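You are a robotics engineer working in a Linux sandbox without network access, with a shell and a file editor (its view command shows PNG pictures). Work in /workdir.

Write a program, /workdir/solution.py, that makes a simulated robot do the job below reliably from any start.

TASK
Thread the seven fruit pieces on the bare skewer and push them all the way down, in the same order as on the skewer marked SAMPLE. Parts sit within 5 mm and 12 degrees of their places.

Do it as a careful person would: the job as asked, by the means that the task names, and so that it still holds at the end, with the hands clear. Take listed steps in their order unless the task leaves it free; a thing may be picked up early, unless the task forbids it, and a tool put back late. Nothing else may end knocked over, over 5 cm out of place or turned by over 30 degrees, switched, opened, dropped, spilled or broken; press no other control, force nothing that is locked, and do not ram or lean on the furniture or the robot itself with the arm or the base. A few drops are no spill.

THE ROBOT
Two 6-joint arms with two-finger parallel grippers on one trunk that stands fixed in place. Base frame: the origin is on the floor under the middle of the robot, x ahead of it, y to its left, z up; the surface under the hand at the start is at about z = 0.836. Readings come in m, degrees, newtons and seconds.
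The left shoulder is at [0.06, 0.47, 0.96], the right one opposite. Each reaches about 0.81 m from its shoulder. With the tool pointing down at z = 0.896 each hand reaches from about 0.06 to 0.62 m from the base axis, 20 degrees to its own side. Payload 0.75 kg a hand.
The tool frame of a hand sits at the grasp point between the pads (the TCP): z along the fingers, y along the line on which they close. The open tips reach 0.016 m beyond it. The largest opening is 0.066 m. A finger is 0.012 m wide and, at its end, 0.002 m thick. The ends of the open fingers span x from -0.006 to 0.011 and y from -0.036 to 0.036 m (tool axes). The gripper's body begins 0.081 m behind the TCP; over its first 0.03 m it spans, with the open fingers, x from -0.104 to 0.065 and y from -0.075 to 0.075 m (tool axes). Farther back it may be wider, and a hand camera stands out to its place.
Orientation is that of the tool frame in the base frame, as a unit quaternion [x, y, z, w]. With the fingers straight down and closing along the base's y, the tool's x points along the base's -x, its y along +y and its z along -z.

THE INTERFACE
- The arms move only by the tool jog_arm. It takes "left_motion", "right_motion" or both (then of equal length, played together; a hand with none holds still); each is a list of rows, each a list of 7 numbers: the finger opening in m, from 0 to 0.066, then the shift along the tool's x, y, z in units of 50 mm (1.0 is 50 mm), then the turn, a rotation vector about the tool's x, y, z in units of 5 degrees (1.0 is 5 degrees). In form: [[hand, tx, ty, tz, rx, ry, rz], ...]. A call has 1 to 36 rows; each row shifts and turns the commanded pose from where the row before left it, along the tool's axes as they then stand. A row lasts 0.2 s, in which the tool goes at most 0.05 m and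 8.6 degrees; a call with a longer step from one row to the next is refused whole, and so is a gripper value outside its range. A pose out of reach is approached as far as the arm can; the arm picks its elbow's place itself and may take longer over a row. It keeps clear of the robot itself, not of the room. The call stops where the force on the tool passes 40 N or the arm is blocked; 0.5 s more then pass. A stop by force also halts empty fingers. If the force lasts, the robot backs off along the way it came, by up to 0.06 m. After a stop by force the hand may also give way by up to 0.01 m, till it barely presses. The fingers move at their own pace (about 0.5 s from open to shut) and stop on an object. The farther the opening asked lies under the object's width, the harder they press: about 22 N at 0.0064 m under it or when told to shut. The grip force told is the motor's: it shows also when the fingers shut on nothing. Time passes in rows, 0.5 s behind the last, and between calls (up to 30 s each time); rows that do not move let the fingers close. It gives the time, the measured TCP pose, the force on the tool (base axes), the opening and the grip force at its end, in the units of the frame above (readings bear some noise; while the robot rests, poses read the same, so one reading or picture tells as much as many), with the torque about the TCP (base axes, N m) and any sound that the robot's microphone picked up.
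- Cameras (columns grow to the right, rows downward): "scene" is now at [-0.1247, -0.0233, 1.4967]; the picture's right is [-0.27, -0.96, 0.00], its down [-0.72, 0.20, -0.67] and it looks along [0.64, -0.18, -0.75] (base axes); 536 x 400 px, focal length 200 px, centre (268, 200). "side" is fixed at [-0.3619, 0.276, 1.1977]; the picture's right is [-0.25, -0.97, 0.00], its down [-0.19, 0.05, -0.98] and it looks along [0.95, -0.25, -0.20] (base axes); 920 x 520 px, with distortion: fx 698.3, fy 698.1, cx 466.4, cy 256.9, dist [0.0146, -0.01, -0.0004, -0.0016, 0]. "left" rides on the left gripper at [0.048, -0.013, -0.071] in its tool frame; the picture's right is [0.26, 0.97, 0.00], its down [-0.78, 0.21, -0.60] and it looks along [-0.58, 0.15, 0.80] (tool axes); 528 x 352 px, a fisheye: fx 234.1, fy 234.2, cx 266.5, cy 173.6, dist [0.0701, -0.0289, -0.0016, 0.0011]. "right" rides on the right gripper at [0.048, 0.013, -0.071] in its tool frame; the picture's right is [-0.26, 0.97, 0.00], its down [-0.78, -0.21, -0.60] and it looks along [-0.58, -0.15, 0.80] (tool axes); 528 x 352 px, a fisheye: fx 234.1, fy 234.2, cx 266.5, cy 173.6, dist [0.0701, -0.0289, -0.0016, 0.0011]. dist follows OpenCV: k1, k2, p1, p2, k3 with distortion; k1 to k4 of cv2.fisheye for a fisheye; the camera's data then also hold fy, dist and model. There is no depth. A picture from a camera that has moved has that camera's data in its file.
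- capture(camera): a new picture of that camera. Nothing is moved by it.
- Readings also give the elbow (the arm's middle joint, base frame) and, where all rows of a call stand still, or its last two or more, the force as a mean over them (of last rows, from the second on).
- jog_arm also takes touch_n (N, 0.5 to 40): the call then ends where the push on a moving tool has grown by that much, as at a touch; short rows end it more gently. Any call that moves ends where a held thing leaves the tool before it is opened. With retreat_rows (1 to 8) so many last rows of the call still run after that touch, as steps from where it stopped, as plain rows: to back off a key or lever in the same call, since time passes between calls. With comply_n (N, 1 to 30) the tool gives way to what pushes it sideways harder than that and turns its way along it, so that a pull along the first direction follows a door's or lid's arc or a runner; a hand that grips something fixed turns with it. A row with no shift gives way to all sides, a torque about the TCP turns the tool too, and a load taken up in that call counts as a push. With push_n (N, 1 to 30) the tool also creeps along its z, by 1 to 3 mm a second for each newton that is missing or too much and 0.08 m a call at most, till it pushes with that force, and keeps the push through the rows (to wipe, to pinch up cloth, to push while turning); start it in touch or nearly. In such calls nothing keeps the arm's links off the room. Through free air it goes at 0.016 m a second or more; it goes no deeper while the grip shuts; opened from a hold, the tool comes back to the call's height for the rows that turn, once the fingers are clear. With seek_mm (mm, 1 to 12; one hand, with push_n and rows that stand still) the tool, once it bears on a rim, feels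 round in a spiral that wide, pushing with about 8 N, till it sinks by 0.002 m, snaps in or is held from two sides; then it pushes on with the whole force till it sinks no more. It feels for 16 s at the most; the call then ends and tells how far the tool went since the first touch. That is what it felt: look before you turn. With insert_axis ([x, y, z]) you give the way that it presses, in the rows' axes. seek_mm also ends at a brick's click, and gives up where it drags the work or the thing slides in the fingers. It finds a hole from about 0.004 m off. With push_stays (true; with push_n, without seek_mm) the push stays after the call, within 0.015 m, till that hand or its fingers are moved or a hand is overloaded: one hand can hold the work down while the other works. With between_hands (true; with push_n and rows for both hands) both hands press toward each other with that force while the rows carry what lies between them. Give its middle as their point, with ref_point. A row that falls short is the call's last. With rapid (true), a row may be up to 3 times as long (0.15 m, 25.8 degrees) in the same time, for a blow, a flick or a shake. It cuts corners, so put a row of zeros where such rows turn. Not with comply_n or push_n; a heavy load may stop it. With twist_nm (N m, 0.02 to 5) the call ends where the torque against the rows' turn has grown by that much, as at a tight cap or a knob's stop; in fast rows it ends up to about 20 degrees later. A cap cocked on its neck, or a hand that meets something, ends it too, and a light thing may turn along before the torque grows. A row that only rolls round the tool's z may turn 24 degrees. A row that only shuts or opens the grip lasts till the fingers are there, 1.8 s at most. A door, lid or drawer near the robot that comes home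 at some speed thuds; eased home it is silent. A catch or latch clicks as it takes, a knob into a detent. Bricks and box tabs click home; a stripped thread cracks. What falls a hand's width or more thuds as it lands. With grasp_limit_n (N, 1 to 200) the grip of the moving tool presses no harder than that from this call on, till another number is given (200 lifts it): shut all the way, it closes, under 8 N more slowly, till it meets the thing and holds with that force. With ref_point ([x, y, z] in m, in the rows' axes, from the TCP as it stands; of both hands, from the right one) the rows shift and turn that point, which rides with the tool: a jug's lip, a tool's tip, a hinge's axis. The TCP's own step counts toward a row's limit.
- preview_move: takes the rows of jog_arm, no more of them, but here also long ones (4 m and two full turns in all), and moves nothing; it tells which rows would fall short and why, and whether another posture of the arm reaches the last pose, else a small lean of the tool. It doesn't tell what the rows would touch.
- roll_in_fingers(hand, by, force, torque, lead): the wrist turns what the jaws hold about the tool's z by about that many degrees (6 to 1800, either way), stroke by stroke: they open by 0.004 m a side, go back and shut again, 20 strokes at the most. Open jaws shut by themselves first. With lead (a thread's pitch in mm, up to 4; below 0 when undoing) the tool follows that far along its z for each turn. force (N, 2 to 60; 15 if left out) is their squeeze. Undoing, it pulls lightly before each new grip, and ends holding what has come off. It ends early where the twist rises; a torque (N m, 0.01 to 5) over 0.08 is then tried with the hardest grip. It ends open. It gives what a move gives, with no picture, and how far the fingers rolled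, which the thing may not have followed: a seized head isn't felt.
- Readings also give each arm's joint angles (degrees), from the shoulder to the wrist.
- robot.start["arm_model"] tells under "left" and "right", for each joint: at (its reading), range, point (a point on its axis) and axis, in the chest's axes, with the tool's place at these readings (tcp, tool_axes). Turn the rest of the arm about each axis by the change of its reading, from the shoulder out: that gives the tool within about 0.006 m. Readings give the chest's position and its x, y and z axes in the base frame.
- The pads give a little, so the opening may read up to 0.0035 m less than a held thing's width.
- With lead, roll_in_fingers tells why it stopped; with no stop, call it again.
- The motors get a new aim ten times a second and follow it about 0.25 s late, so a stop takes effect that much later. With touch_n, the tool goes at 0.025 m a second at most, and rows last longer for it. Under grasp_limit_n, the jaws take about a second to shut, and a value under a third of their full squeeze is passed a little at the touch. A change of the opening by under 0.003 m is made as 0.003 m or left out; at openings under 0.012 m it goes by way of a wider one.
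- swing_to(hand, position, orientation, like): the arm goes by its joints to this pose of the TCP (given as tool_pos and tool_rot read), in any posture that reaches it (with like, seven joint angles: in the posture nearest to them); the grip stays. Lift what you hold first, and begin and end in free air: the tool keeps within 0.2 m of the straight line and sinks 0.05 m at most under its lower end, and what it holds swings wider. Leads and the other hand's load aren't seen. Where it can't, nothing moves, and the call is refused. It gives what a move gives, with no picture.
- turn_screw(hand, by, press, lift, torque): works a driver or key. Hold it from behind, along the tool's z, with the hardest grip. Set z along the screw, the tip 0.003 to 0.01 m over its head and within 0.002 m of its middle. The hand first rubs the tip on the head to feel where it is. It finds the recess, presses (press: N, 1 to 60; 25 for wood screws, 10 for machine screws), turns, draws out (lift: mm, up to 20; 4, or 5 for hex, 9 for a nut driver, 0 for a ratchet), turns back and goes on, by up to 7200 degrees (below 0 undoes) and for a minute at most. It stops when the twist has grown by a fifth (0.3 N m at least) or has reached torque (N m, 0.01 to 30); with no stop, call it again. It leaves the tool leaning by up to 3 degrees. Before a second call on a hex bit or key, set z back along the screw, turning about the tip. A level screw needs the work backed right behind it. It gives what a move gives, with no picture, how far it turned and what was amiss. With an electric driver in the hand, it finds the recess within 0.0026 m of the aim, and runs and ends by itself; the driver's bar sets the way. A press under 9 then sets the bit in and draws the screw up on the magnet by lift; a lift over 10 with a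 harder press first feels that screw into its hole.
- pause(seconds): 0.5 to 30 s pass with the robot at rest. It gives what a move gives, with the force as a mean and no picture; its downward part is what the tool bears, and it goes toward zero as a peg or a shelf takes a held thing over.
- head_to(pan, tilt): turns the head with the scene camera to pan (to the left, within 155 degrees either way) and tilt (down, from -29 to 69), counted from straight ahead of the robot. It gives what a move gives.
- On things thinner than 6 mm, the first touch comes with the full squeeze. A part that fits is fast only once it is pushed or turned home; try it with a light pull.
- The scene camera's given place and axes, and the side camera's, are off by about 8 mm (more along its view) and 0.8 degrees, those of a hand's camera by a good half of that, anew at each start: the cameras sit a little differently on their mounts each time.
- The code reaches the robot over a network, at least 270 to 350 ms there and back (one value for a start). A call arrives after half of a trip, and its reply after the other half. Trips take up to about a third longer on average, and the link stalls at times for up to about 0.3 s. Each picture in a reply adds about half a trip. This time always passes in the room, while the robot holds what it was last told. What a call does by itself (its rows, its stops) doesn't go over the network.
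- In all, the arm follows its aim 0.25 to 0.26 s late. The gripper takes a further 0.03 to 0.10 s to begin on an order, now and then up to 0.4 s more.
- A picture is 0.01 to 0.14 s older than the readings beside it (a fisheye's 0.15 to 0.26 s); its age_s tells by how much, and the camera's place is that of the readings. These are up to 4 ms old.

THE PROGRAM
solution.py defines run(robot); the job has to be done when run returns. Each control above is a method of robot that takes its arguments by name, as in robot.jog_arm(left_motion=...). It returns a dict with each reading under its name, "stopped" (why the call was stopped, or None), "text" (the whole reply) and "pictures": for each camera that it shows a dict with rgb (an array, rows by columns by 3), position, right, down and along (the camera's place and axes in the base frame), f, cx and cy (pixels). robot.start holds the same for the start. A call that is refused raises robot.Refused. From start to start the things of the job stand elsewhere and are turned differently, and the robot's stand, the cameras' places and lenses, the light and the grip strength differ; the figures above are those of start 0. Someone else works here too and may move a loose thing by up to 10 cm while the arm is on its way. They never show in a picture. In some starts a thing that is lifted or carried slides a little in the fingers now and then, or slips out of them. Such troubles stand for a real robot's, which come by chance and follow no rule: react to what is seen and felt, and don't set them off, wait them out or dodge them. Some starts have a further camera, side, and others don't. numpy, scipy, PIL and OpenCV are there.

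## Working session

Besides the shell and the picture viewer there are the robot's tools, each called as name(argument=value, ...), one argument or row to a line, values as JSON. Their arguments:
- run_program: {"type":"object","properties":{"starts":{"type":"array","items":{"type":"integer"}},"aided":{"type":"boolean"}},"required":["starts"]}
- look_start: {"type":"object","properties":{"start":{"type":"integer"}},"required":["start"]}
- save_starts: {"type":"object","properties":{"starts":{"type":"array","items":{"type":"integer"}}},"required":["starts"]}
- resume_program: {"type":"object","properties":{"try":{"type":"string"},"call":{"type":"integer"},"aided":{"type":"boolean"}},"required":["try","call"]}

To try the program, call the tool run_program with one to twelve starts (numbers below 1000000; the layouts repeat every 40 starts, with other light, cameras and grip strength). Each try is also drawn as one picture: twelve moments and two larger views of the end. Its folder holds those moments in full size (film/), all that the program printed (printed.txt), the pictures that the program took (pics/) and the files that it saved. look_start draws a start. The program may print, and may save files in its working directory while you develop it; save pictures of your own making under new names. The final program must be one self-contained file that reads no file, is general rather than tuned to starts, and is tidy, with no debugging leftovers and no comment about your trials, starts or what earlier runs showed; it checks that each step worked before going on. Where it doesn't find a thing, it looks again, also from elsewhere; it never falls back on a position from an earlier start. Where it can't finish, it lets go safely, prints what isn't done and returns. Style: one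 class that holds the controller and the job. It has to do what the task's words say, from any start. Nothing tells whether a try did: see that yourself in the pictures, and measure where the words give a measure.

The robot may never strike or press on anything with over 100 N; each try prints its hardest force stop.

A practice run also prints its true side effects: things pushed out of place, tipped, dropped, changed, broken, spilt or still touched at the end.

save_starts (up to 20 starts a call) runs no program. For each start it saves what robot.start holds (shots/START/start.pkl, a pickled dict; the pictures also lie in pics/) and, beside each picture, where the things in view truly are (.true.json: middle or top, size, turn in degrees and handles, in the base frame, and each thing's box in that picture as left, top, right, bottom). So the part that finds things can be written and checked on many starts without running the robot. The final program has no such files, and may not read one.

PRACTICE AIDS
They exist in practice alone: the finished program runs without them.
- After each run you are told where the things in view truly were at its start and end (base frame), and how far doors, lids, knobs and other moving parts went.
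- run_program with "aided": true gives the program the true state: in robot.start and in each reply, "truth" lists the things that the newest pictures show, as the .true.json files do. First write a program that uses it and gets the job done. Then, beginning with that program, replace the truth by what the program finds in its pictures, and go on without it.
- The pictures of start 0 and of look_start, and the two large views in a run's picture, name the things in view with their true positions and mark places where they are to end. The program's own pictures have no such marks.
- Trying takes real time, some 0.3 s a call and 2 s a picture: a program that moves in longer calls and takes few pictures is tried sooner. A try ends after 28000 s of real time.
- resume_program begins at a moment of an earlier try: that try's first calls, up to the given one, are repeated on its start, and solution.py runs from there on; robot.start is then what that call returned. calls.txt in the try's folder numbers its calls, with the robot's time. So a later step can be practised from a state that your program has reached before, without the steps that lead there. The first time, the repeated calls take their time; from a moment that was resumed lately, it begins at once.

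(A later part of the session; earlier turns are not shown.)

```bash
cd /workdir/dev && cat p4_survey.py p5_job.py
```

```text
    # ------------------------------------------------------------------ the survey

    def note_sightings(self, view, things):
        """Keeps the directions in which things were seen, in tool axes."""
        for thing in things:
            weight = thing.quality - LEAST_QUALITY[thing.kind]
            if weight > 0.02:
                self.sightings.append(Record(hand=view.hand, reading=view.reading, kind=thing.kind, centre=thing.centre,
                                             ray=self.unit(thing.centre - view.origin) @ view.tool, weight=weight))

    def sight_lines(self, offsets):
        """Where the sightings start and which way they run, given the errors of the joint readings."""
        eyes, rays = np.zeros((2, len(self.sightings), 3))
        for hand, offset in offsets.items():
            own = [i for i, seen in enumerate(self.sightings) if seen.hand == hand]
            tcp, tool = self.links(hand, np.reshape([self.sightings[i].reading for i in own], (-1, 6)) + offset)[2:]
            eyes[own] = tcp + tool @ self.arm[hand].eye
            rays[own] = np.einsum("pij,pj->pi", tool, np.reshape([self.sightings[i].ray for i in own], (-1, 3)))
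        return eyes, rays

    def triangulate(self, offsets, partners):
        """For each sighting: where it meets its partners, by how much it misses, and how high that is."""
        eyes, rays = self.sight_lines(offsets)
        heights = np.array([DOME_Z if seen.kind == "dome" else LYING_Z for seen in self.sightings])
        blur = SIGHTING_ERROR * (heights - eyes[:, 2]) / rays[:, 2]
        across = (np.eye(3) - rays[:, :, None] * rays[:, None]) / blur[:, None, None]
        normal = across @ across
        matrix = np.tensordot(partners, normal, 1) + np.outer(UP, UP) / HEIGHT_ERROR ** 2
        pull = np.tensordot(partners, normal @ eyes[..., None], 1) + np.outer(heights, UP)[..., None] / HEIGHT_ERROR ** 2
        centres = np.linalg.solve(matrix, pull)[..., 0]
        return centres, np.einsum("pij,pj->pi", across, centres - eyes), (centres[:, 2] - heights) / HEIGHT_ERROR

    def align_arms(self):
        """Finds the errors of the joint readings, so that all sightings of a thing agree."""
        kinds = np.array([seen.kind for seen in self.sightings])
        trust = np.minimum([3 * seen.weight for seen in self.sightings], 1) * np.where(kinds == "dome", 0.3, 1)
        found = np.concatenate([self.arm[hand].offset for hand in HANDS])
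        prior = np.tile(READING_ERRORS, 2) ** -2.0

        def split(values):
            return dict(zip(HANDS, values.reshape(2, 6)))

        def misses(values):
            _, aside, high = self.triangulate(split(values), partners)
            return (np.c_[aside, high / np.sqrt(partners.sum(1))] * np.sqrt(np.diag(partners))[:, None]).ravel()

        for tolerance in np.geomspace(0.03 if self.margin else 0.008, 0.006, 14):
            eyes, rays = self.sight_lines(split(found))
            partners = np.eye(len(kinds))
            for _ in range(2):
                centres = self.triangulate(split(found), partners)[0]
                apart = np.linalg.norm(np.cross(centres[:, None] - eyes, rays), axis=-1)
                partners = (kinds[:, None] == kinds) * trust / (1 + (apart / tolerance) ** 4)
            miss = misses(found)
            slope = np.array([misses(found + step) - miss for step in 1e-4 * np.eye(12)]) / 1e-4
            found = found - np.linalg.solve(slope @ slope.T + np.diag(prior), slope @ miss + prior * found)
        for hand, offset in split(found).items():
            self.arm[hand].goal = self.arm[hand].goal + offset - self.arm[hand].offset
            self.arm[hand].offset = offset
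        for seen, centre in zip(self.sightings, self.triangulate(split(found), partners)[0]):
            seen.centre = centre

    def gather(self, sightings, kind, radius):
        """The things of a kind that these sightings agree on, the surest first."""
        left, things = [seen for seen in sightings if seen.kind == kind], []
        while left:
            centres, weights = np.array([seen.centre for seen in left]), np.array([seen.weight for seen in left])
            apart = np.linalg.norm(centres[:, None] - centres, axis=-1)
            best = ((apart < radius) @ weights).argmax()
            share = (apart[best] < radius) * weights
            things.append(Record(kind=kind, centre=share @ centres / share.sum(), quality=share.sum(), tries=0))
            left = [seen for seen, gap in zip(left, apart[best]) if gap > 2 * radius]
        return things

    def read_stack(self, view, dome):
        """For each of the seven places on a skewer, how many glimpses show each kind there."""
        votes = np.zeros((COUNT, len(FRUITS)))
        toward = view.origin - np.r_[dome.centre[:2], DOME_TOP_Z + 0.07]
        if toward[2] < 1.1 * np.hypot(*toward[:2]) < 0.4:
            for place, _ in np.ndindex(COUNT, 12):
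                spot = np.r_[dome.centre[:2], DOME_TOP_Z + (place + 0.5) * THICKNESS]
                spot += 0.015 * self.unit(toward * [1, 1, 0]) + self.random.normal(0, 0.002, 3)
                kind = self.identify(view, spot, np.array([0.005, 0.005, 0.002]))
                votes[place] += [kind == name for name in FRUITS]
        return votes

    def track_domes(self, view):
        """Follows the pineapple halves, in case one was moved; tells whether one was."""
        moved = False
        for seen in self.spot_domes(view):
            dome = min(self.skewer, self.sample, key=lambda known: np.linalg.norm(known.centre - seen.centre))
            if seen.quality > 0.5 and 0.012 < np.linalg.norm(dome.centre - seen.centre) < 0.115:
                dome.centre, moved = seen.centre, True
        return moved

    def place_domes(self):
        domes = self.gather(self.sightings, "dome", 0.02 + self.margin)
        others = [dome for dome in domes if np.linalg.norm(dome.centre - domes[0].centre) > 0.11]
        if not others:
            raise self.Setback("the two skewers were not found")
        self.sample, self.skewer = sorted([domes[0], others[0]], key=lambda dome: dome.centre[1])
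        self.sample.filled_to = self.skewer.filled_to = DOME_TOP_Z + COUNT * THICKNESS

    def tour(self, hand):
        """Pictures of the table round the board, and of the skewers from the side."""
        self.park(OTHER[hand])
        stops = [(self.board.centre + [x, y, 0], *how) for x, y, *how in TABLE_VIEWS[hand]]
        for dome in [self.skewer, self.sample][:1 if hand == "left" else 2]:
            stops.append((dome.centre + 0.08 * UP, 0.0, 0.8, 0.22, 0.1))
        return [self.glance(hand, target, heading + self.random.normal(0, 0.05), *how) for target, heading, *how in stops]

    def survey(self):
        """Finds the skewers, the board, the pieces and their order, and with them the arms' errors."""
        self.park("left")
        views, self.sightings = [], []
        for place in HIGH_VIEWS + self.random.normal(0, 0.004, np.shape(HIGH_VIEWS)):
            self.travel("right", np.r_[place[:2], 1.135], self.tool_axes(*place[2:]), WIDE_OPEN)
            views.append(self.look("right"))
        self.calibrate(views)
        for view in views:
            self.note_sightings(view, self.spot_domes(view))
        self.place_domes()
        self.board = self.spot_board(views)
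        self.far_x = self.board.centre[0] + 0.16
        views += self.tour("right")
        views += self.calibrate(self.tour("left"))
        self.sightings = []
        for view in views:
            self.note_sightings(view, self.spot_domes(view))
            for kind in FRUITS:
                self.note_sightings(view, self.spot_pieces(view, kind))
        self.align_arms()
        self.margin = 0.0
        self.place_domes()
        self.board = self.spot_board([self.develop(view) for view in views])
        self.far_x = self.board.centre[0] + 0.16
        self.read_order(views)
        self.list_pieces()

    def read_order(self, views):
        """Tells the sample from the bare skewer by its colours, and reads them from the bottom up."""
        domes, votes = [self.skewer, self.sample], 0
        for _ in range(4):
            for view in views:
                self.track_domes(view)
                votes = votes + np.array([self.read_stack(view, dome) for dome in domes])
            shares = votes / np.maximum(votes.sum(2, keepdims=True), 6)
            coloured = shares.sum(1) @ [kind != "banana" for kind in FRUITS]
            full = coloured.argmax()
            if np.ptp(coloured) > 1.5 and shares[full].max(1).min() > 0.55:
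                self.sample, self.skewer = domes[full], domes[1 - full]
                self.skewer.filled_to = DOME_TOP_Z
                self.order = [list(FRUITS)[kind] for kind in shares[full].argmax(1)]
                return
            self.park("left")
            views = [self.glance("right", dome.centre + 0.08 * UP, self.random.normal(0, 0.4), 0.85, 0.18, 0.1)
                     for dome in domes]
        raise self.Setback("the sample could not be read")

    def list_pieces(self):
        """Takes the surest sightings for the pieces, as many of each kind as the sample has."""
        found = [piece for kind in FRUITS for piece in self.gather(self.sightings, kind, 0.012)]
        found.sort(key=lambda piece: -piece.quality / (1 + (np.linalg.norm(piece.centre - self.board.centre) / 0.3) ** 6))
        self.pieces = []
        for piece in found:
            if self.is_new(piece) and sum(other.kind == piece.kind for other in self.pieces) < self.order.count(piece.kind):
                self.pieces.append(piece)
        self.pieces.sort(key=lambda piece: np.linalg.norm(piece.centre - self.skewer.centre))

    def is_new(self, piece):
        """Whether a find is neither a known piece nor a place that has twice proved to hold none."""
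        def near(things):
            return sum(np.linalg.norm(piece.centre - thing.centre) < 0.022 for thing in things)
        return near(self.pieces) == 0 and near([decoy for decoy in self.decoys if decoy.kind == piece.kind]) < 2

    def forget(self, piece):
        self.pieces = [other for other in self.pieces if other is not piece]

    def plan_search(self, place):
        """Lists the places to look at for a lost piece, from where it was last."""
        grid = self.board.centre + np.mgrid[-0.13:0.12:0.12, -0.45:0.3:0.12, 0:1].reshape(3, -1).T
        grid += self.random.normal(0, [0.015, 0.015, 0], grid.shape)
        self.unsearched = [np.r_[place[:2], BOARD_Z], *grid[np.argsort(np.linalg.norm(grid - place, axis=1))]]

    def search_table(self, kind):
        """Looks at the next place on the table for a piece of this kind."""
        if not self.unsearched:
            self.decoys = []
            self.plan_search(self.board.centre)
        view = self.view_table(self.unsearched.pop(0), 0.22)
        self.track_domes(view)
        for piece in sorted(self.spot_pieces(view, kind), key=lambda found: -found.quality):
            if piece.quality > LEAST_QUALITY[kind] + 0.08 and self.is_new(piece):
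                self.pieces.append(Record(kind=kind, centre=piece.centre, tries=0))

    # ------------------------------------------------------------------ taking and laying down

    @staticmethod
    def upright_lean(hole):
        """The tool's lean at which a hole that runs this way in tool axes stands upright."""
        return (np.arctan2(hole[..., 0], hole[..., 2]) + 1.17) % np.pi - 1.17

    @staticmethod
    def misfit(closing, grips):
        """The angle between a closing line, in a piece's axes, and the nearest of its grips."""
        turn = (np.arctan2(closing[..., 1], closing[..., 0]) + np.pi / grips) % (2 * np.pi / grips) - np.pi / grips
        return np.arccos(np.minimum(np.cos(turn) * np.hypot(closing[..., 0], closing[..., 1]), 1))

    def skewer_poses(self, leans, point, heights, opening):
        """For each lean, the best axes with which the right hand takes `point` down the skewer, and their cost."""
        turn = np.radians(np.arange(-75, 76, 3))[:, None]
        axes = self.tool_axes(self.heading_to("right", self.skewer.centre) + turn, leans)
        cost = self.unease("right", self.skewer.centre * [1, 1, 0] - axes @ point, axes, heights, opening, [self.skewer])
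        cost = cost + turn ** 2
        return axes[cost.argmin(0), np.arange(len(leans))], cost.min(0)

    def threading_poses(self):
        axes, cost = self.skewer_poses(THREADING_LEANS, HOLD_POINT, [TIP_Z - 0.045, TIP_Z, TIP_Z + 0.04], 0.04)
        return axes, np.minimum(cost + np.square((THREADING_LEANS - 0.66) / 0.35), 99)

    def plan_grasp(self, piece, former=None):
        """The best grasp: one in which the right hand can thread the piece, else one to lay it down better."""
        fruit = FRUITS[piece.kind]
        axes = self.tool_axes(*np.radians(np.mgrid[-180:180:2, -5:51:5].reshape(2, -1)))
        closing, lean = axes[:, :, 1] @ piece.axes, self.upright_lean(piece.axes[:, 2] @ axes)
        direct = np.interp(lean, THREADING_LEANS, self.threading_poses()[1], 99, 99)
        direct += np.square(self.misfit(closing, fruit.grips) / 0.15)
        left_over = np.maximum(np.abs(lean - 0.4) - 0.45, 0)
        relay = 9 + np.square(self.misfit(closing, max(fruit.grips, 4)) / 0.2) + 4 * left_over + 12 * (left_over > 0.72)
        by_faces = 24 + np.square(np.arccos(np.minimum(np.abs(closing[:, 2]), 1)) / 0.2)
        relay = np.minimum(relay + np.square(lean - 0.4), by_faces)
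        opening = min(fruit.width + 0.02, WIDE_OPEN)

        # Beside the board, a finger that comes down over its edge has to stay higher.
        tips = piece.centre + np.multiply.outer([-0.5, 0.5], (opening + 0.004) * axes[:, :, 1]) - self.board.centre
        over = (np.abs(tips @ self.board.axes)[..., :2] < BOARD_SIZE / 2 + 0.008).all(-1).any(0)
        rise = over * np.clip(BOARD_Z + 0.008 - piece.centre[2], 0, 0.005)
        tcp = piece.centre + np.outer(rise, UP) - axes @ HOLD_POINT
        grasps = []
        for hand, cost in (("right", np.minimum(direct, relay)), ("left", relay)):
            cost = cost + 300 * rise
            if former:
                cost += 3 * (hand != former.hand) + np.minimum(30 * (3 - np.einsum("pij,ij->p", axes, former.axes)), 3)
            elif piece.tries:
                cost += 2 * piece.tries * np.sin(axes.reshape(-1, 9) @ self.random.normal(0, 1.5, 9))
            near = np.flatnonzero(cost < 40)
            cost = cost[near] + self.unease(hand, tcp[near], axes[near], [0, 0.05], opening, [piece])
            if np.isfinite(cost).any():
                best = near[cost.argmin()]
                grasps.append(Record(hand=hand, tcp=tcp[best], axes=axes[best], opening=opening, cost=cost.min()))
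        if not grasps:
            raise self.Setback(f"no way to grasp the {piece.kind}")
        return min(grasps, key=lambda grasp: grasp.cost)

    def examine(self, view, piece, spread):
        """Finds how a piece lies; one that is not there is taken off the list."""
< truncated lines 258-274 >
...lf.look(grasp.hand), piece, 0.004)
            former, grasp = grasp, self.plan_grasp(piece, grasp)
            if grasp.hand == former.hand and np.trace(former.axes.T @ grasp.axes) > 2.96:
                break
        for attempt in range(4):
            if grasp.hand != former.hand or np.trace(former.axes.T @ grasp.axes) < 2.9:
                break
            self.settle(grasp.hand, grasp.tcp, grasp.axes, 0.001)
            view = self.look(grasp.hand)
            found = self.fit_near(view, piece.kind, piece.centre, piece.axes, 0.004, 0.2)
            if found.quality < NEAR_QUALITY[piece.kind]:
                break
            piece.centre, piece.axes = found.centre, found.axes
            former, grasp = grasp, self.plan_grasp(piece, grasp)
            miss = (grasp.tcp - view.tcp) @ view.tool * [1, 0.6, 1]
            if np.linalg.norm(miss) < 0.0018 + 0.0005 * attempt and np.trace(view.tool.T @ grasp.axes) > 2.98:
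                return grasp
        raise self.Setback(f"the fingers did not get round the {piece.kind}")

    def pick_up(self, piece):
        try:
            grasp = self.approach(piece)
            if not 0.014 < self.set_fingers(grasp.hand, 0) < 0.038:
                self.set_fingers(grasp.hand, grasp.opening)
                raise self.Setback(f"the fingers did not close on the {piece.kind}")
        except self.Setback:
            piece.tries += 1
            raise
        self.forget(piece)
        tcp, tool = self.pose(grasp.hand)
        self.arm[grasp.hand].holds = Record(kind=piece.kind, centre=(piece.centre - tcp) @ tool * [1, 0, 1],
                                            axes=tool.T @ piece.axes, tries=piece.tries, threadable=grasp.hand == "right")
        self.glide(grasp.hand, 0.045 * UP)
        self.check_hold(self.look(grasp.hand), 0.3)

    def check_hold(self, view, turn=0.15):
        """Measures how a piece sits in the fingers; gives it as it stands in the room."""
        held = self.arm[view.hand].holds
        found = self.fit_near(view, held.kind, view.tcp + view.tool @ held.centre, view.tool @ held.axes, 0.004, turn)
        if found.quality < NEAR_QUALITY[held.kind]:
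            held.threadable = False
            raise self.Setback(f"the {held.kind} is not seen in the fingers")
        held.centre, held.axes = (found.centre - view.tcp) @ view.tool, view.tool.T @ found.axes
        return found

    def plan_laying(self, hand):
        """Where and how to lay the held piece on the board, so that the right hand can take it well."""
        held = self.arm[hand].holds
        spots = self.board.centre + np.mgrid[-0.066:0.067:0.022, -0.07:0.071:0.028, 0:1].reshape(3, -1).T @ self.board.axes.T
        spots = spots[:, None] + 0.011 * UP
        heading = np.radians(np.arange(-90, 121, 7.5))
        by_faces = abs(held.axes[1, 2]) > 0.7
        side_grip = not by_faces and self.misfit(held.axes[1], FRUITS[held.kind].grips) > np.pi / 4
        again = 99
        for turn in np.arange(4) * np.pi / 2:
            if FRUITS[held.kind].grips > 2 and not by_faces or (round(turn / (np.pi / 2)) % 2 == 1) == (by_faces or side_grip):
                axes = self.tool_axes(heading + turn, 0.7)
                again = np.minimum(again, self.unease("right", spots - axes @ HOLD_POINT, axes, [0, 0.05], 0.055))
        wanted = 0.4 if by_faces else self.upright_lean(held.axes[:, 2])
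        leans = np.clip(wanted, -0.1, 0.87) + np.radians([0, -7, 7, -14, 14, 21, 28])
        axes = self.tool_axes(heading, leans[:, None, None])
        cost = self.unease(hand, spots - axes @ held.centre, axes, [0, 0.05], 0.055) + again
        cost += np.abs(leans - wanted)[:, None, None] * 12 + self.random.normal(0, 0.1 + 0.5 * held.tries, cost.shape)
        cost += np.square((spots - self.board.centre) / 0.08).sum(-1)
        for piece in self.pieces:
            cost += np.square(np.minimum(np.linalg.norm(spots - piece.centre, axis=-1) - 0.055, 0) / 0.008)
        if not np.isfinite(cost).any():
            raise self.Setback(f"no place to lay the {held.kind} down")
        lean, spot, turn = np.unravel_index(cost.argmin(), cost.shape)
        return spots[spot, 0], axes[lean, 0, turn]

    def lay_down(self, hand):
        arm = self.arm[hand]
        self.park(OTHER[hand])
        spot, axes = self.plan_laying(hand)
        self.travel(hand, spot + 0.03 * UP - axes @ arm.holds.centre, axes)
        self.settle(hand, spot + 0.012 * UP - axes @ arm.holds.centre, axes, 0.002)
        tcp, tool = self.pose(hand)
        centre = tcp + tool @ arm.holds.centre
        drop = self.corners(arm.holds.kind, centre, tool @ arm.holds.axes)[:, 2].min() - BOARD_Z
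        self.glide(hand, -drop * UP, 0.004)
        self.set_fingers(hand, self.state[hand + "_grip_width"] + 0.022)
        self.pieces.insert(0, Record(kind=arm.holds.kind, centre=np.r_[centre[:2], spot[2]], tries=arm.holds.tries))
        arm.holds = None
        self.glide(hand, 0.045 * UP)

    # ------------------------------------------------------------------ threading

    def threading_axes(self):
        """The right hand's axes for threading what it holds, or None if the piece sits badly."""
        held = self.arm["right"].holds
        lean = self.upright_lean(held.axes[:, 2])
        off_centre = self.tool_axes(0, lean) @ (held.centre - HOLD_POINT)
        if not held.threadable or abs(off_centre[0]) > 0.005 or abs(off_centre[2]) > 0.008:
            return None
        if self.misfit(held.axes[1], FRUITS[held.kind].grips) > 0.3:
            return None
        axes, cost = self.threading_poses()
        tilt = np.where(cost < 99, np.abs(THREADING_LEANS - lean), np.inf)
        return axes[tilt.argmin()] if tilt.min() < 0.1 else None

    def watch_domes(self):
        """Has the left camera see where the skewers stand; tells whether one was moved."""
        return self.track_domes(self.glance("left", self.skewer.centre + 0.04 * UP, 0, 0.5, 0.36))

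    def see_held_piece(self):
        """The piece in the right hand as each camera sees it: the pictures and the fits."""
        right = self.look("right")
        piece = self.check_hold(right)
        left = self.look("left")
        dark = (left.rgb.max(2) < 75) & (np.hypot(left.shades[..., 1], left.shades[..., 2]) < 0.25)
        left.free *= 1 - cv2.dilate(dark.astype(np.uint8), np.ones((3, 3), np.uint8))
        aside = self.fit_near(left, piece.kind, piece.centre + self.disparity, piece.axes, 0.005, 0.04)
        self.disparity = aside.centre - piece.centre
        return [right, left], [piece, aside]

    def sight_shaft(self, views, fits):
        """The skewer's plane in each picture, found below the piece."""
        planes = []
        for view, piece in zip(views, fits):
            outline = cv2.convexHull(self.project(view, self.corners(piece.kind, piece.centre, piece.axes)).astype(np.int32))
            cv2.fillConvexPoly(view.free, outline, 0)
            cv2.polylines(view.free, [outline], True, 0, 5)
            normal, quality = self.find_shaft(view, self.skewer.filled_to + 0.004, 0.014)
            if quality < SHAFT_QUALITY:
                raise self.Setback(f"the {view.hand} camera does not see the skewer")
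            planes.append((normal, normal @ view.origin))
        return planes

    @staticmethod
    def aim_error(planes, fits):
        """The level shift that brings the lower mouth of the piece's hole into both planes."""
        misses = [level - normal @ (piece.centre - HALF_HEIGHT * piece.axes[:, 2] * np.sign(piece.axes[2, 2]))
                  for (normal, level), piece in zip(planes, fits)]
        return np.r_[np.linalg.solve([normal[:2] for normal, _ in planes], misses), 0]

    def hover(self, axes):
        """Brings the held piece over the tip, and the left camera to its side."""
        right = self.arm["right"]
        self.park("left")
        for _ in range(3):
            place = np.r_[self.skewer.centre[:2], TIP_Z + 0.04] - axes @ right.holds.centre
            self.travel("right", place, axes)
            if not self.watch_domes():
                break
            axes = self.threading_axes()
            if axes is None:
                raise self.Setback("the skewer was moved")
        right.claims = self.solve("right", place - np.outer([0.04, 0.085], UP), axes[None])
        across = np.arctan2(-axes[0, 1], axes[1, 1]) - np.pi / 2 - self.heading_to("left", self.skewer.centre)
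        try:
            self.move_camera("left", self.skewer.centre + 0.18 * UP, 0.5 * across, 0.8, 0.19)
        finally:
            right.claims = []
        return axes

    def thread(self, axes):
        """Steers the held piece's hole onto the tip with both cameras, slips it on and lets go."""
        axes, held = self.hover(axes), self.arm["right"].holds
        centre = np.r_[self.skewer.centre[:2], TIP_Z + 0.02]
        for attempt in range(8):
            self.settle("right", centre - axes @ held.centre, axes, 0.0005)
            views, fits = self.see_held_piece()
            planes = self.sight_shaft(views, fits)
            shift = self.aim_error(planes, fits)
            centre[:2] = (fits[0].centre + shift)[:2]
            self.skewer.centre[:2] = centre[:2]
            if abs(fits[0].axes[2, 2]) < np.cos(0.15):
                raise self.Setback(f"the {held.kind} turned in the fingers")
            if np.linalg.norm(shift) < 0.0007 + 0.00012 * attempt:
                break
        else:
            raise self.Setback("the hole could not be brought over the tip")
        self.glide("right", (TIP_Z - fits[0].centre[2]) * UP, 0.003)
        fits = self.see_held_piece()[1]
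        if np.linalg.norm(self.aim_error(planes, fits)) > 0.003 or abs(fits[0].axes[2, 2]) < np.cos(0.25):
            raise self.Setback("the tip missed the hole")
        self.unpushed = fits[0]
        self.glide("right", (TIP_Z - 0.036 - fits[0].centre[2]) * UP, 0.004)
        for _ in range(3):
            self.unpushed = self.see_held_piece()[1][0]
            if self.unpushed.centre[2] < TIP_Z - 0.02:
                break
            self.glide("right", -0.007 * UP, 0.004)
        self.set_fingers("right", self.state["right_grip_width"] + 0.022)
        self.arm["right"].holds = None
        self.rise_clear("right")

    def push_down(self):
        """Slides the piece down with a finger on either side of the skewer, till it sits on the last one."""
        piece, seat = self.unpushed, self.skewer.filled_to + THICKNESS
        self.park("left")
        axes, cost = self.skewer_poses(PUSH_LEANS, PUSH_POINT, np.linspace(seat, TIP_Z + 0.03, 8), PUSH_OPENING)
        axes = axes[(cost + 10 * np.abs(PUSH_LEANS - PUSH_LEANS[0])).argmin()]
        place = np.r_[self.skewer.centre[:2], TIP_Z + 0.012]
        self.travel("right", place + 0.015 * UP - axes @ PUSH_POINT, axes, PUSH_OPENING)
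        for _ in range(3):
            self.settle("right", place - axes @ PUSH_POINT, axes, 0.001)
            found = self.fit_near(self.look("right"), piece.kind, np.r_[place[:2], piece.centre[2]], piece.axes, 0.006, 0.15)
            if found.quality < NEAR_QUALITY[piece.kind]:
                if self.watch_domes():
                    raise self.Setback("the skewer was moved")
                self.park("left")
                break
            shift, place[:2] = found.centre[:2] - place[:2], found.centre[:2]
            if np.linalg.norm(shift) < 0.0015:
                break

        def height():
            tcp, tool = self.pose("right")
            return (tcp + tool @ PUSH_POINT)[2]

        self.glide("right", (seat + 0.002 - height()) * UP, 0.007)
        heights = [height()]
        for _ in range(11):
            self.glide("right", -0.003 * UP, 0.003)
            heights.append(height())
            if len(heights) > 2 and heights[-3] - heights[-1] < 0.0025 and heights[-1] < seat + 0.006:
                break
        self.leave_skewer()
        if heights[-1] > seat + 0.006:
            raise self.Setback(f"the {piece.kind} did not go all the way down")
        self.unpushed = None
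        if heights[-1] < seat - THICKNESS / 2:
            self.plan_search(self.skewer.centre)
            raise self.Setback(f"the {piece.kind} is not on the skewer")
        self.threaded += 1
        self.skewer.filled_to = seat

    def leave_skewer(self):
        tcp, tool = self.pose("right")
        self.glide("right", (tcp[2] + 0.015 - self.goal_pose("right")[0][2]) * UP)
        self.set_fingers("right", 0.04)
        self.rise_clear("right")

    def rise_clear(self, hand):
        """Lifts a hand straight off the skewer or the table."""
        tcp = self.goal_pose(hand)[0]
        if self.skewer is not None and np.linalg.norm((tcp - self.skewer.centre)[:2]) < 0.04:
            rise = TIP_Z + 0.04 - tcp[2]
        else:
            rise = BOARD_Z + 0.06 - tcp[2]
        if rise > 0.005:
            self.glide(hand, rise * UP, 0.012)

    # ------------------------------------------------------------------ the job

    def recover(self):
        """After a setback: notes a piece that has slipped out, and brings the hands into the clear."""
        for hand, arm in self.arm.items():
            if arm.holds and (self.unpushed or self.set_fingers(hand, 0) < 0.012):
                self.plan_search(self.pose(hand)[0])
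                arm.holds = None
                if self.unpushed:
                    self.set_fingers(hand, 0.05)
            self.rise_clear(hand)
        for hand, arm in self.arm.items():
            if not arm.in_step:
                self.park(hand)
                if not arm.in_step:
                    self.get_in_step(hand)

    def step(self):
        """Does the next thing that the state of the job calls for."""
        if self.order is None:
            self.survey()
        elif self.unpushed:
            self.push_down()
        elif self.arm["left"].holds:
            self.lay_down("left")
        elif self.arm["right"].holds:
            axes = self.threading_axes()
            if axes is None:
                self.lay_down("right")
            else:
                self.thread(axes)
        else:
            kind = self.order[self.threaded]
            known = [piece for piece in self.pieces if piece.kind == kind]
            if known:
                self.pick_up(min(known, key=lambda piece: piece.tries))
            else:
                self.search_table(kind)

    def work(self):
        self.rise_from_start()
        shaken = False
        for _ in range(MOST_STEPS):
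            try:
                if shaken:
                    shaken = False
                    self.recover()
                if self.threaded == COUNT:
                    break
                self.step()
            except self.Setback as setback:
                print(f"Trying again: {setback}.")
                shaken = True
        for hand in HANDS:
            self.park(hand)
        print(f"{self.threaded} of {COUNT} pieces are on the skewer.")
```

```bash
cd /workdir/dev && cat dev_tail.py c3.py b.sh H.py L.py m6.sh ed.py; ls; ls ../runs | tail -8
```

```text
class Tap:
    """Development only: records all replies."""
    def __init__(self, robot):
        self._r, self.start, self.Refused, self.log, self.n, self.job = robot, robot.start, robot.Refused, [], 0, None
        self.log.append(dict(n=0, call='start', r={k: v for k, v in robot.start.items() if k != 'pictures'}, cams={c: {a: b for a, b in p.items() if a != 'rgb'} for c, p in robot.start.get('pictures', {}).items()}))
        self.last = robot.start
    def __getattr__(self, name):
        def call(**k):
            import sys
            f = sys._getframe(1); stack = []
            while f and len(stack) < 6:
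                stack.append(f.f_code.co_name); f = f.f_back
            self.n += 1
            r = getattr(self._r, name)(**k)
            e = dict(n=self.n, call=name, args=k, stack=stack, r={a: b for a, b in r.items() if a != 'pictures'})
            if 'pictures' in r and r['pictures']:
                e['cams'] = {c: {a: b for a, b in p.items() if a != 'rgb'} for c, p in r['pictures'].items()}
                e['state'] = {a: b for a, b in self.last.items() if a not in ('pictures', 'text', 'truth', 'arm_model')}
            if 'clock' in r: self.last = r
            if self.job:
                e['arm'] = {h: dict(goal=a.goal, way=a.way, aim=a.aim, offset=a.offset.copy(), holds=__import__('copy').deepcopy(a.holds), eye=a.eye, eye_axes=a.eye_axes, tint=a.tint, in_step=a.in_step) for h, a in self.job.arm.items()}
            self.log.append(e)
            return r
        return call
    def note(self, tag, **k):
        import copy
        self.log.append(dict(n=self.n, call='note', tag=tag, **copy.deepcopy(k)))
    def truth(self, name=''):
        for e in self.log[::-1]:
            if e.get('r', {}).get('truth'):
                return [t for t in e['r']['truth'] if name in t['name']]
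    def save(self):
        import pickle
        pickle.dump(self.log, open('log.pkl', 'wb'))


RESUME = None
MAX_SETBACKS = 5


def run(robot):
    import traceback, copy, pickle, time
    tap = Tap(robot); count = [0]
    class Logged(FruitSkewering):
        def fit(s, view, kind, *a):
            f = super().fit(view, kind, *a)
            import sys
            who = sys._getframe(1).f_code.co_name
            if who != 'spot_pieces': tap.note('fit', shot=view.n, who=sys._getframe(2).f_code.co_name, hand=view.hand, fit=f, tcp=view.tcp, tool=view.tool, origin=view.origin)
            return f
        def look(s, hand):
            v = super().look(hand); v.n = tap.n; return v
        def find_shaft(s, view, *a):
            r = super().find_shaft(view, *a); tap.note('shaft', shot=view.n, hand=view.hand, normal=r[0], quality=r[1], args=a, skewer=s.skewer); return r
        def aim_error(s, planes, fits):
            r = FruitSkewering.aim_error(planes, fits); tap.note('aim', shift=r); return r
        def plan_grasp(s, piece, former=None):
            r = super().plan_grasp(piece, former); tap.note('grasp', grasp=r, piece=piece); return r
        def step(s):
            tap.note('step', job={k: v for k, v in vars(s).items() if k not in ('robot', 'sightings', 'state')}, cpu=time.process_time())
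            try: super().step()
            except s.Setback as e:
                tap.note('setback', why=str(e)); count[0] += 1
                if count[0] >= MAX_SETBACKS: print(e); raise SystemExit
                raise
            finally: tap.save()
    try:
        if RESUME:
            L = pickle.load(open(f'/workdir/runs/{RESUME[0]}/log.pkl', 'rb'))
            tap.start = dict(robot.start, arm_model=L[0]['r']['arm_model']); tap.log[0]['r']['arm_model'] = L[0]['r']['arm_model']
        J = Logged(tap); tap.job = J
        if RESUME:
            vars(J).update([e for e in L if e.get('tag') == 'step' and e['n'] == RESUME[1]][0]['job']); tap.n = RESUME[1]; J.rise_from_start = lambda: None
        J.work()
    except SystemExit: pass
    except Exception: traceback.print_exc()
    finally: tap.save()
cd /workdir/dev; python3 build.py p0_head.py p1_motion.py p2_vision.py p3_pieces.py p4_survey.py p5_job.py dev_tail.py ${1:-c3.py}
import os; os.environ['OMP_NUM_THREADS']=os.environ['OPENBLAS_NUM_THREADS']='1'
"""dev harness: the job class with recorded pictures"""
from D import *
import types,time
cv2.setNumThreads(1)
from scipy.spatial.transform import Rotation as Rot
G={}
def load(parts=('p0_head.py','p1_motion.py','p2_vision.py','p3_pieces.py','p4_survey.py','p5_job.py')):
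    exec(compile(''.join(open('/workdir/dev/'+p).read() for p in parts),'parts','exec'),G); return G
load()
class Fake:
    def __init__(s,start): s.start=start
    def capture(s,camera): return {'pictures':{camera:s.p}}
def job(run):
    st=log(run)[0]['r']; J=G['FruitSkewering'](Fake(st)); J.run_id=run
    for a in J.arm.values(): a.goal=np.zeros(6)
    return J
def view(J,s):
    J.robot.p=pic(s); J.state=s['state']; v=J.look(s['cam']); v.shot=s; return v
_cal=pickle.load(open('/workdir/dev/cal.pkl','rb')) if glob.glob('/workdir/dev/cal.pkl') else {}
def cjob(run):
    J=job(run)
    for c in ('left','right'):
        if (run,c) not in _cal:
            S=[s for s in shots(run,cam=c) if s['state'][c+'_grip_width']>0.065][:7]
            if not S: continue
            V=[view(J,s) for s in S]; e0=J.arm[c].eye.copy(); ok=J.calibrate(V); _cal[run,c]=(J.arm[c].eye,J.arm[c].eye_axes,J.arm[c].tint)
            pickle.dump(_cal,open('/workdir/dev/cal.pkl','wb'))
        J.arm[c].eye,J.arm[c].eye_axes,J.arm[c].tint=_cal[run,c]
    return J
KIND={'waterm':'watermelon','honey':'honeydew','wedge':'pineapple','banana':'banana'}
def tpieces(T): return [dict(t,kind=v) for t in T for k,v in KIND.items() if k in t['name']]
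def draw(J,v,f,size=150,col=(0,0,255),like=None):
    uv=J.project(v,J.corners(f.kind,f.centre,f.axes)); c=uv.mean(0); r=max(np.ptp(uv,axis=0).max()*.75,16); k=size/2/r
    M=np.array([[k,0,size/2-k*c[0]],[0,k,size/2-k*c[1]]]); im=cv2.warpAffine(v.rgb,M,(size,size),flags=cv2.INTER_CUBIC).clip(0,255).astype('u1')
    q=((uv*k+M[:,2])*16).round().astype(np.int32); n=(len(q)-2)//2
    cv2.polylines(im,[cv2.convexHull(q),q[:n]],True,col,1,cv2.LINE_AA,4); cv2.circle(im,tuple(q[-2]),24,col,-1,cv2.LINE_AA,4)
    return im

R_=types.SimpleNamespace
def truth0(r): return log(r)[0]['r']['truth']
def tr(r,n): return np.array([t for t in truth0(r) if n in t['name']][0]['centre'])
def pmap(f,L):
    import multiprocessing as mp
    with mp.Pool(2) as p: return p.map(f,L,1)
np.set_printoptions(precision=3,suppress=True,linewidth=200)
def ojob(r):
    J=cjob(r); o=pickle.load(open('/workdir/dev/off.pkl','rb'))[r]
    J.arm['left'].offset,J.arm['right'].offset=o; return J
def patch(J,v,c,half,size,img=None):
    uv=J.project(v,np.array(c)); r=half/np.linalg.norm(c-v.origin)*234; k=size/2/r; M=np.array([[-k,0,size/2+k*uv[0]],[0,-k,size/2+k*uv[1]]])
    return cv2.warpAffine(v.rgb if img is None else img,M,(size,size),flags=cv2.INTER_CUBIC).clip(0,255).astype('u1'),M
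def jview(r,n):
    """job and view as they were at call n of a logged run"""
    s=[s for s in shots(r) if s['n']==n][0]; J=job(r)
    st=[e for e in log(r) if e.get('tag')=='step' and e['n']<n][-1]['job']; vars(J).update(__import__('copy').deepcopy(st))
    for h,a in s['arm'].items(): vars(J.arm[h]).update(a)
    return J,view(J,s)
def notes(r,tag): return [e for e in log(r) if e['call']=='note' and e['tag']==tag]
def sheet(items,cols=4,half=.045,size=260,out='/workdir/v.png'):
    ims=[];lab=[]
    for r,n in items:
        J,v=jview(r,n); F=[e['fit'] for e in notes(r,'fit') if e['shot']==n]; f=F[-1]
        im,M=patch(J,v,f.centre,half,size); uv=J.project(v,J.corners(f.kind,f.centre,f.axes)); q=((uv@M[:,:2].T+M[:,2])*16).round().astype(np.int32); k=(len(q)-2)//2
        cv2.polylines(im,[cv2.convexHull(q),q[:k] if f.axes[:,2]@(v.origin-f.centre)>0 else q[k:-2]],True,(0,0,255),1,cv2.LINE_AA,4)
        ims.append(im); lab.append(f'{r}:{n}{v.hand[0]} q{f.quality:.2f}')
    mont(ims,cols,out,1,lab)
"""timeline of a logged run"""
from H import *
def tl(r,a=0,b=99999,moves=False):
    J=job(r); T=None; deg=np.degrees
    def i(v): return '['+' '.join(f'{x:.1f}' for x in np.asarray(v)*1000)+']'
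    line=''
    for e in log(r):
        if e.get('r',{}).get('truth'): T=e['r']['truth']
        if not a<=e['n']<=b: continue
        t=e.get('tag')
        if e['call']=='note':
            if t=='step': print(line); j=e['job']; line=f"--{e['n']} n{j['threaded']} "
            elif t=='setback': line+=' !!'+e['why']
            elif t=='grasp': g=e['grasp']; line+=f" G{g.hand[0]}{deg(np.arccos(-g.axes[2,2])):.0f}/{deg(np.arctan2(-g.axes[0,1],g.axes[1,1])):.0f}"
            elif t=='fit':
                f=e['fit']; loc=(f.centre-e['tcp'])@e['tool']; line+=f" |{e['shot']}{e['hand'][0]} q{f.quality:.2f} t{deg(np.arccos(abs(f.axes[2,2]))):.0f}"+(i(loc-G['HOLD_POINT']) if np.linalg.norm(loc)<.03 else '')+(f" z{f.centre[2]*1000:.0f}" if e['who']=='see_held_piece' else '')
            elif t=='shaft': line+=f" s{e['quality']:.2f}"
            elif t=='aim': line+=' A'+i(e['shift'][:2])
        elif e['call']=='jog_arm':
            if e['r']['stopped']: line+=f" STOP@{e['n']}"
            if 'set_fingers' in e['stack']: h='left' if 'left_motion' in e['args'] else 'right'; line+=f" w{e['r'][h+'_grip_width']*1000:.0f}"
            elif 'settle' in e['stack']: line+='.'
    print(line)
if __name__=='__main__': tl(sys.argv[1],*map(int,sys.argv[2:]))
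timeout 570 python3 m3.py "$1" | awk '{t+=$2; r+=$8; if (NF>8) print substr($0,1,230)} END {print NR, "time", t/NR, "relays", r/NR}'
def sub(f,a,b,n=1):
    f='/workdir/dev/'+f; s=open(f).read(); assert s.count(a)==n,(f,a,s.count(a)); open(f,'w').write(s.replace(a,b))
def between(f,a,b,new):
    f='/workdir/dev/'+f; s=open(f).read(); assert s.count(a)==1,(a,s.count(a)); i=s.index(a); j=s.index(b,i+1) if b else len(s); open(f,'w').write(s[:i]+new+s[j:])
D.py
H.py
L.py
an7.py
b.sh
build.py
c1.py
c2.py
c3.py
cal.pkl
colstat.py
dev_tail.py
e1.py
e2.py
e3.py
e4.py
e5.py
e6.py
e7.py
ed.py
fingerba.py
lay.py
lib0.py
m2.py
m3.py
m4.py
m5.py
m6.sh
mock.py
mont.py
off.pkl
p0_head.py
p1_motion.py
p1_old.py
p2_old.py
p2_vision.py
p3_pieces.py
p4_survey.py
p5_job.py
s1.pkl
shapeba.py
t2.py
t_b.py
t_b2.py
t_b3.py
t_b4.py
t_c.py
t_cal.py
t_cr.py
t_d.py
t_err.py
t_fit.py
t_fm.py
t_mv.py
t_r.py
t_s1.py
t_s2.py
t_s3.py
t_sk.py
t_sur.py
018_start25
018_start29
018_start32
018_start38
018_start5
018_start7
019_start0
019_start20
```

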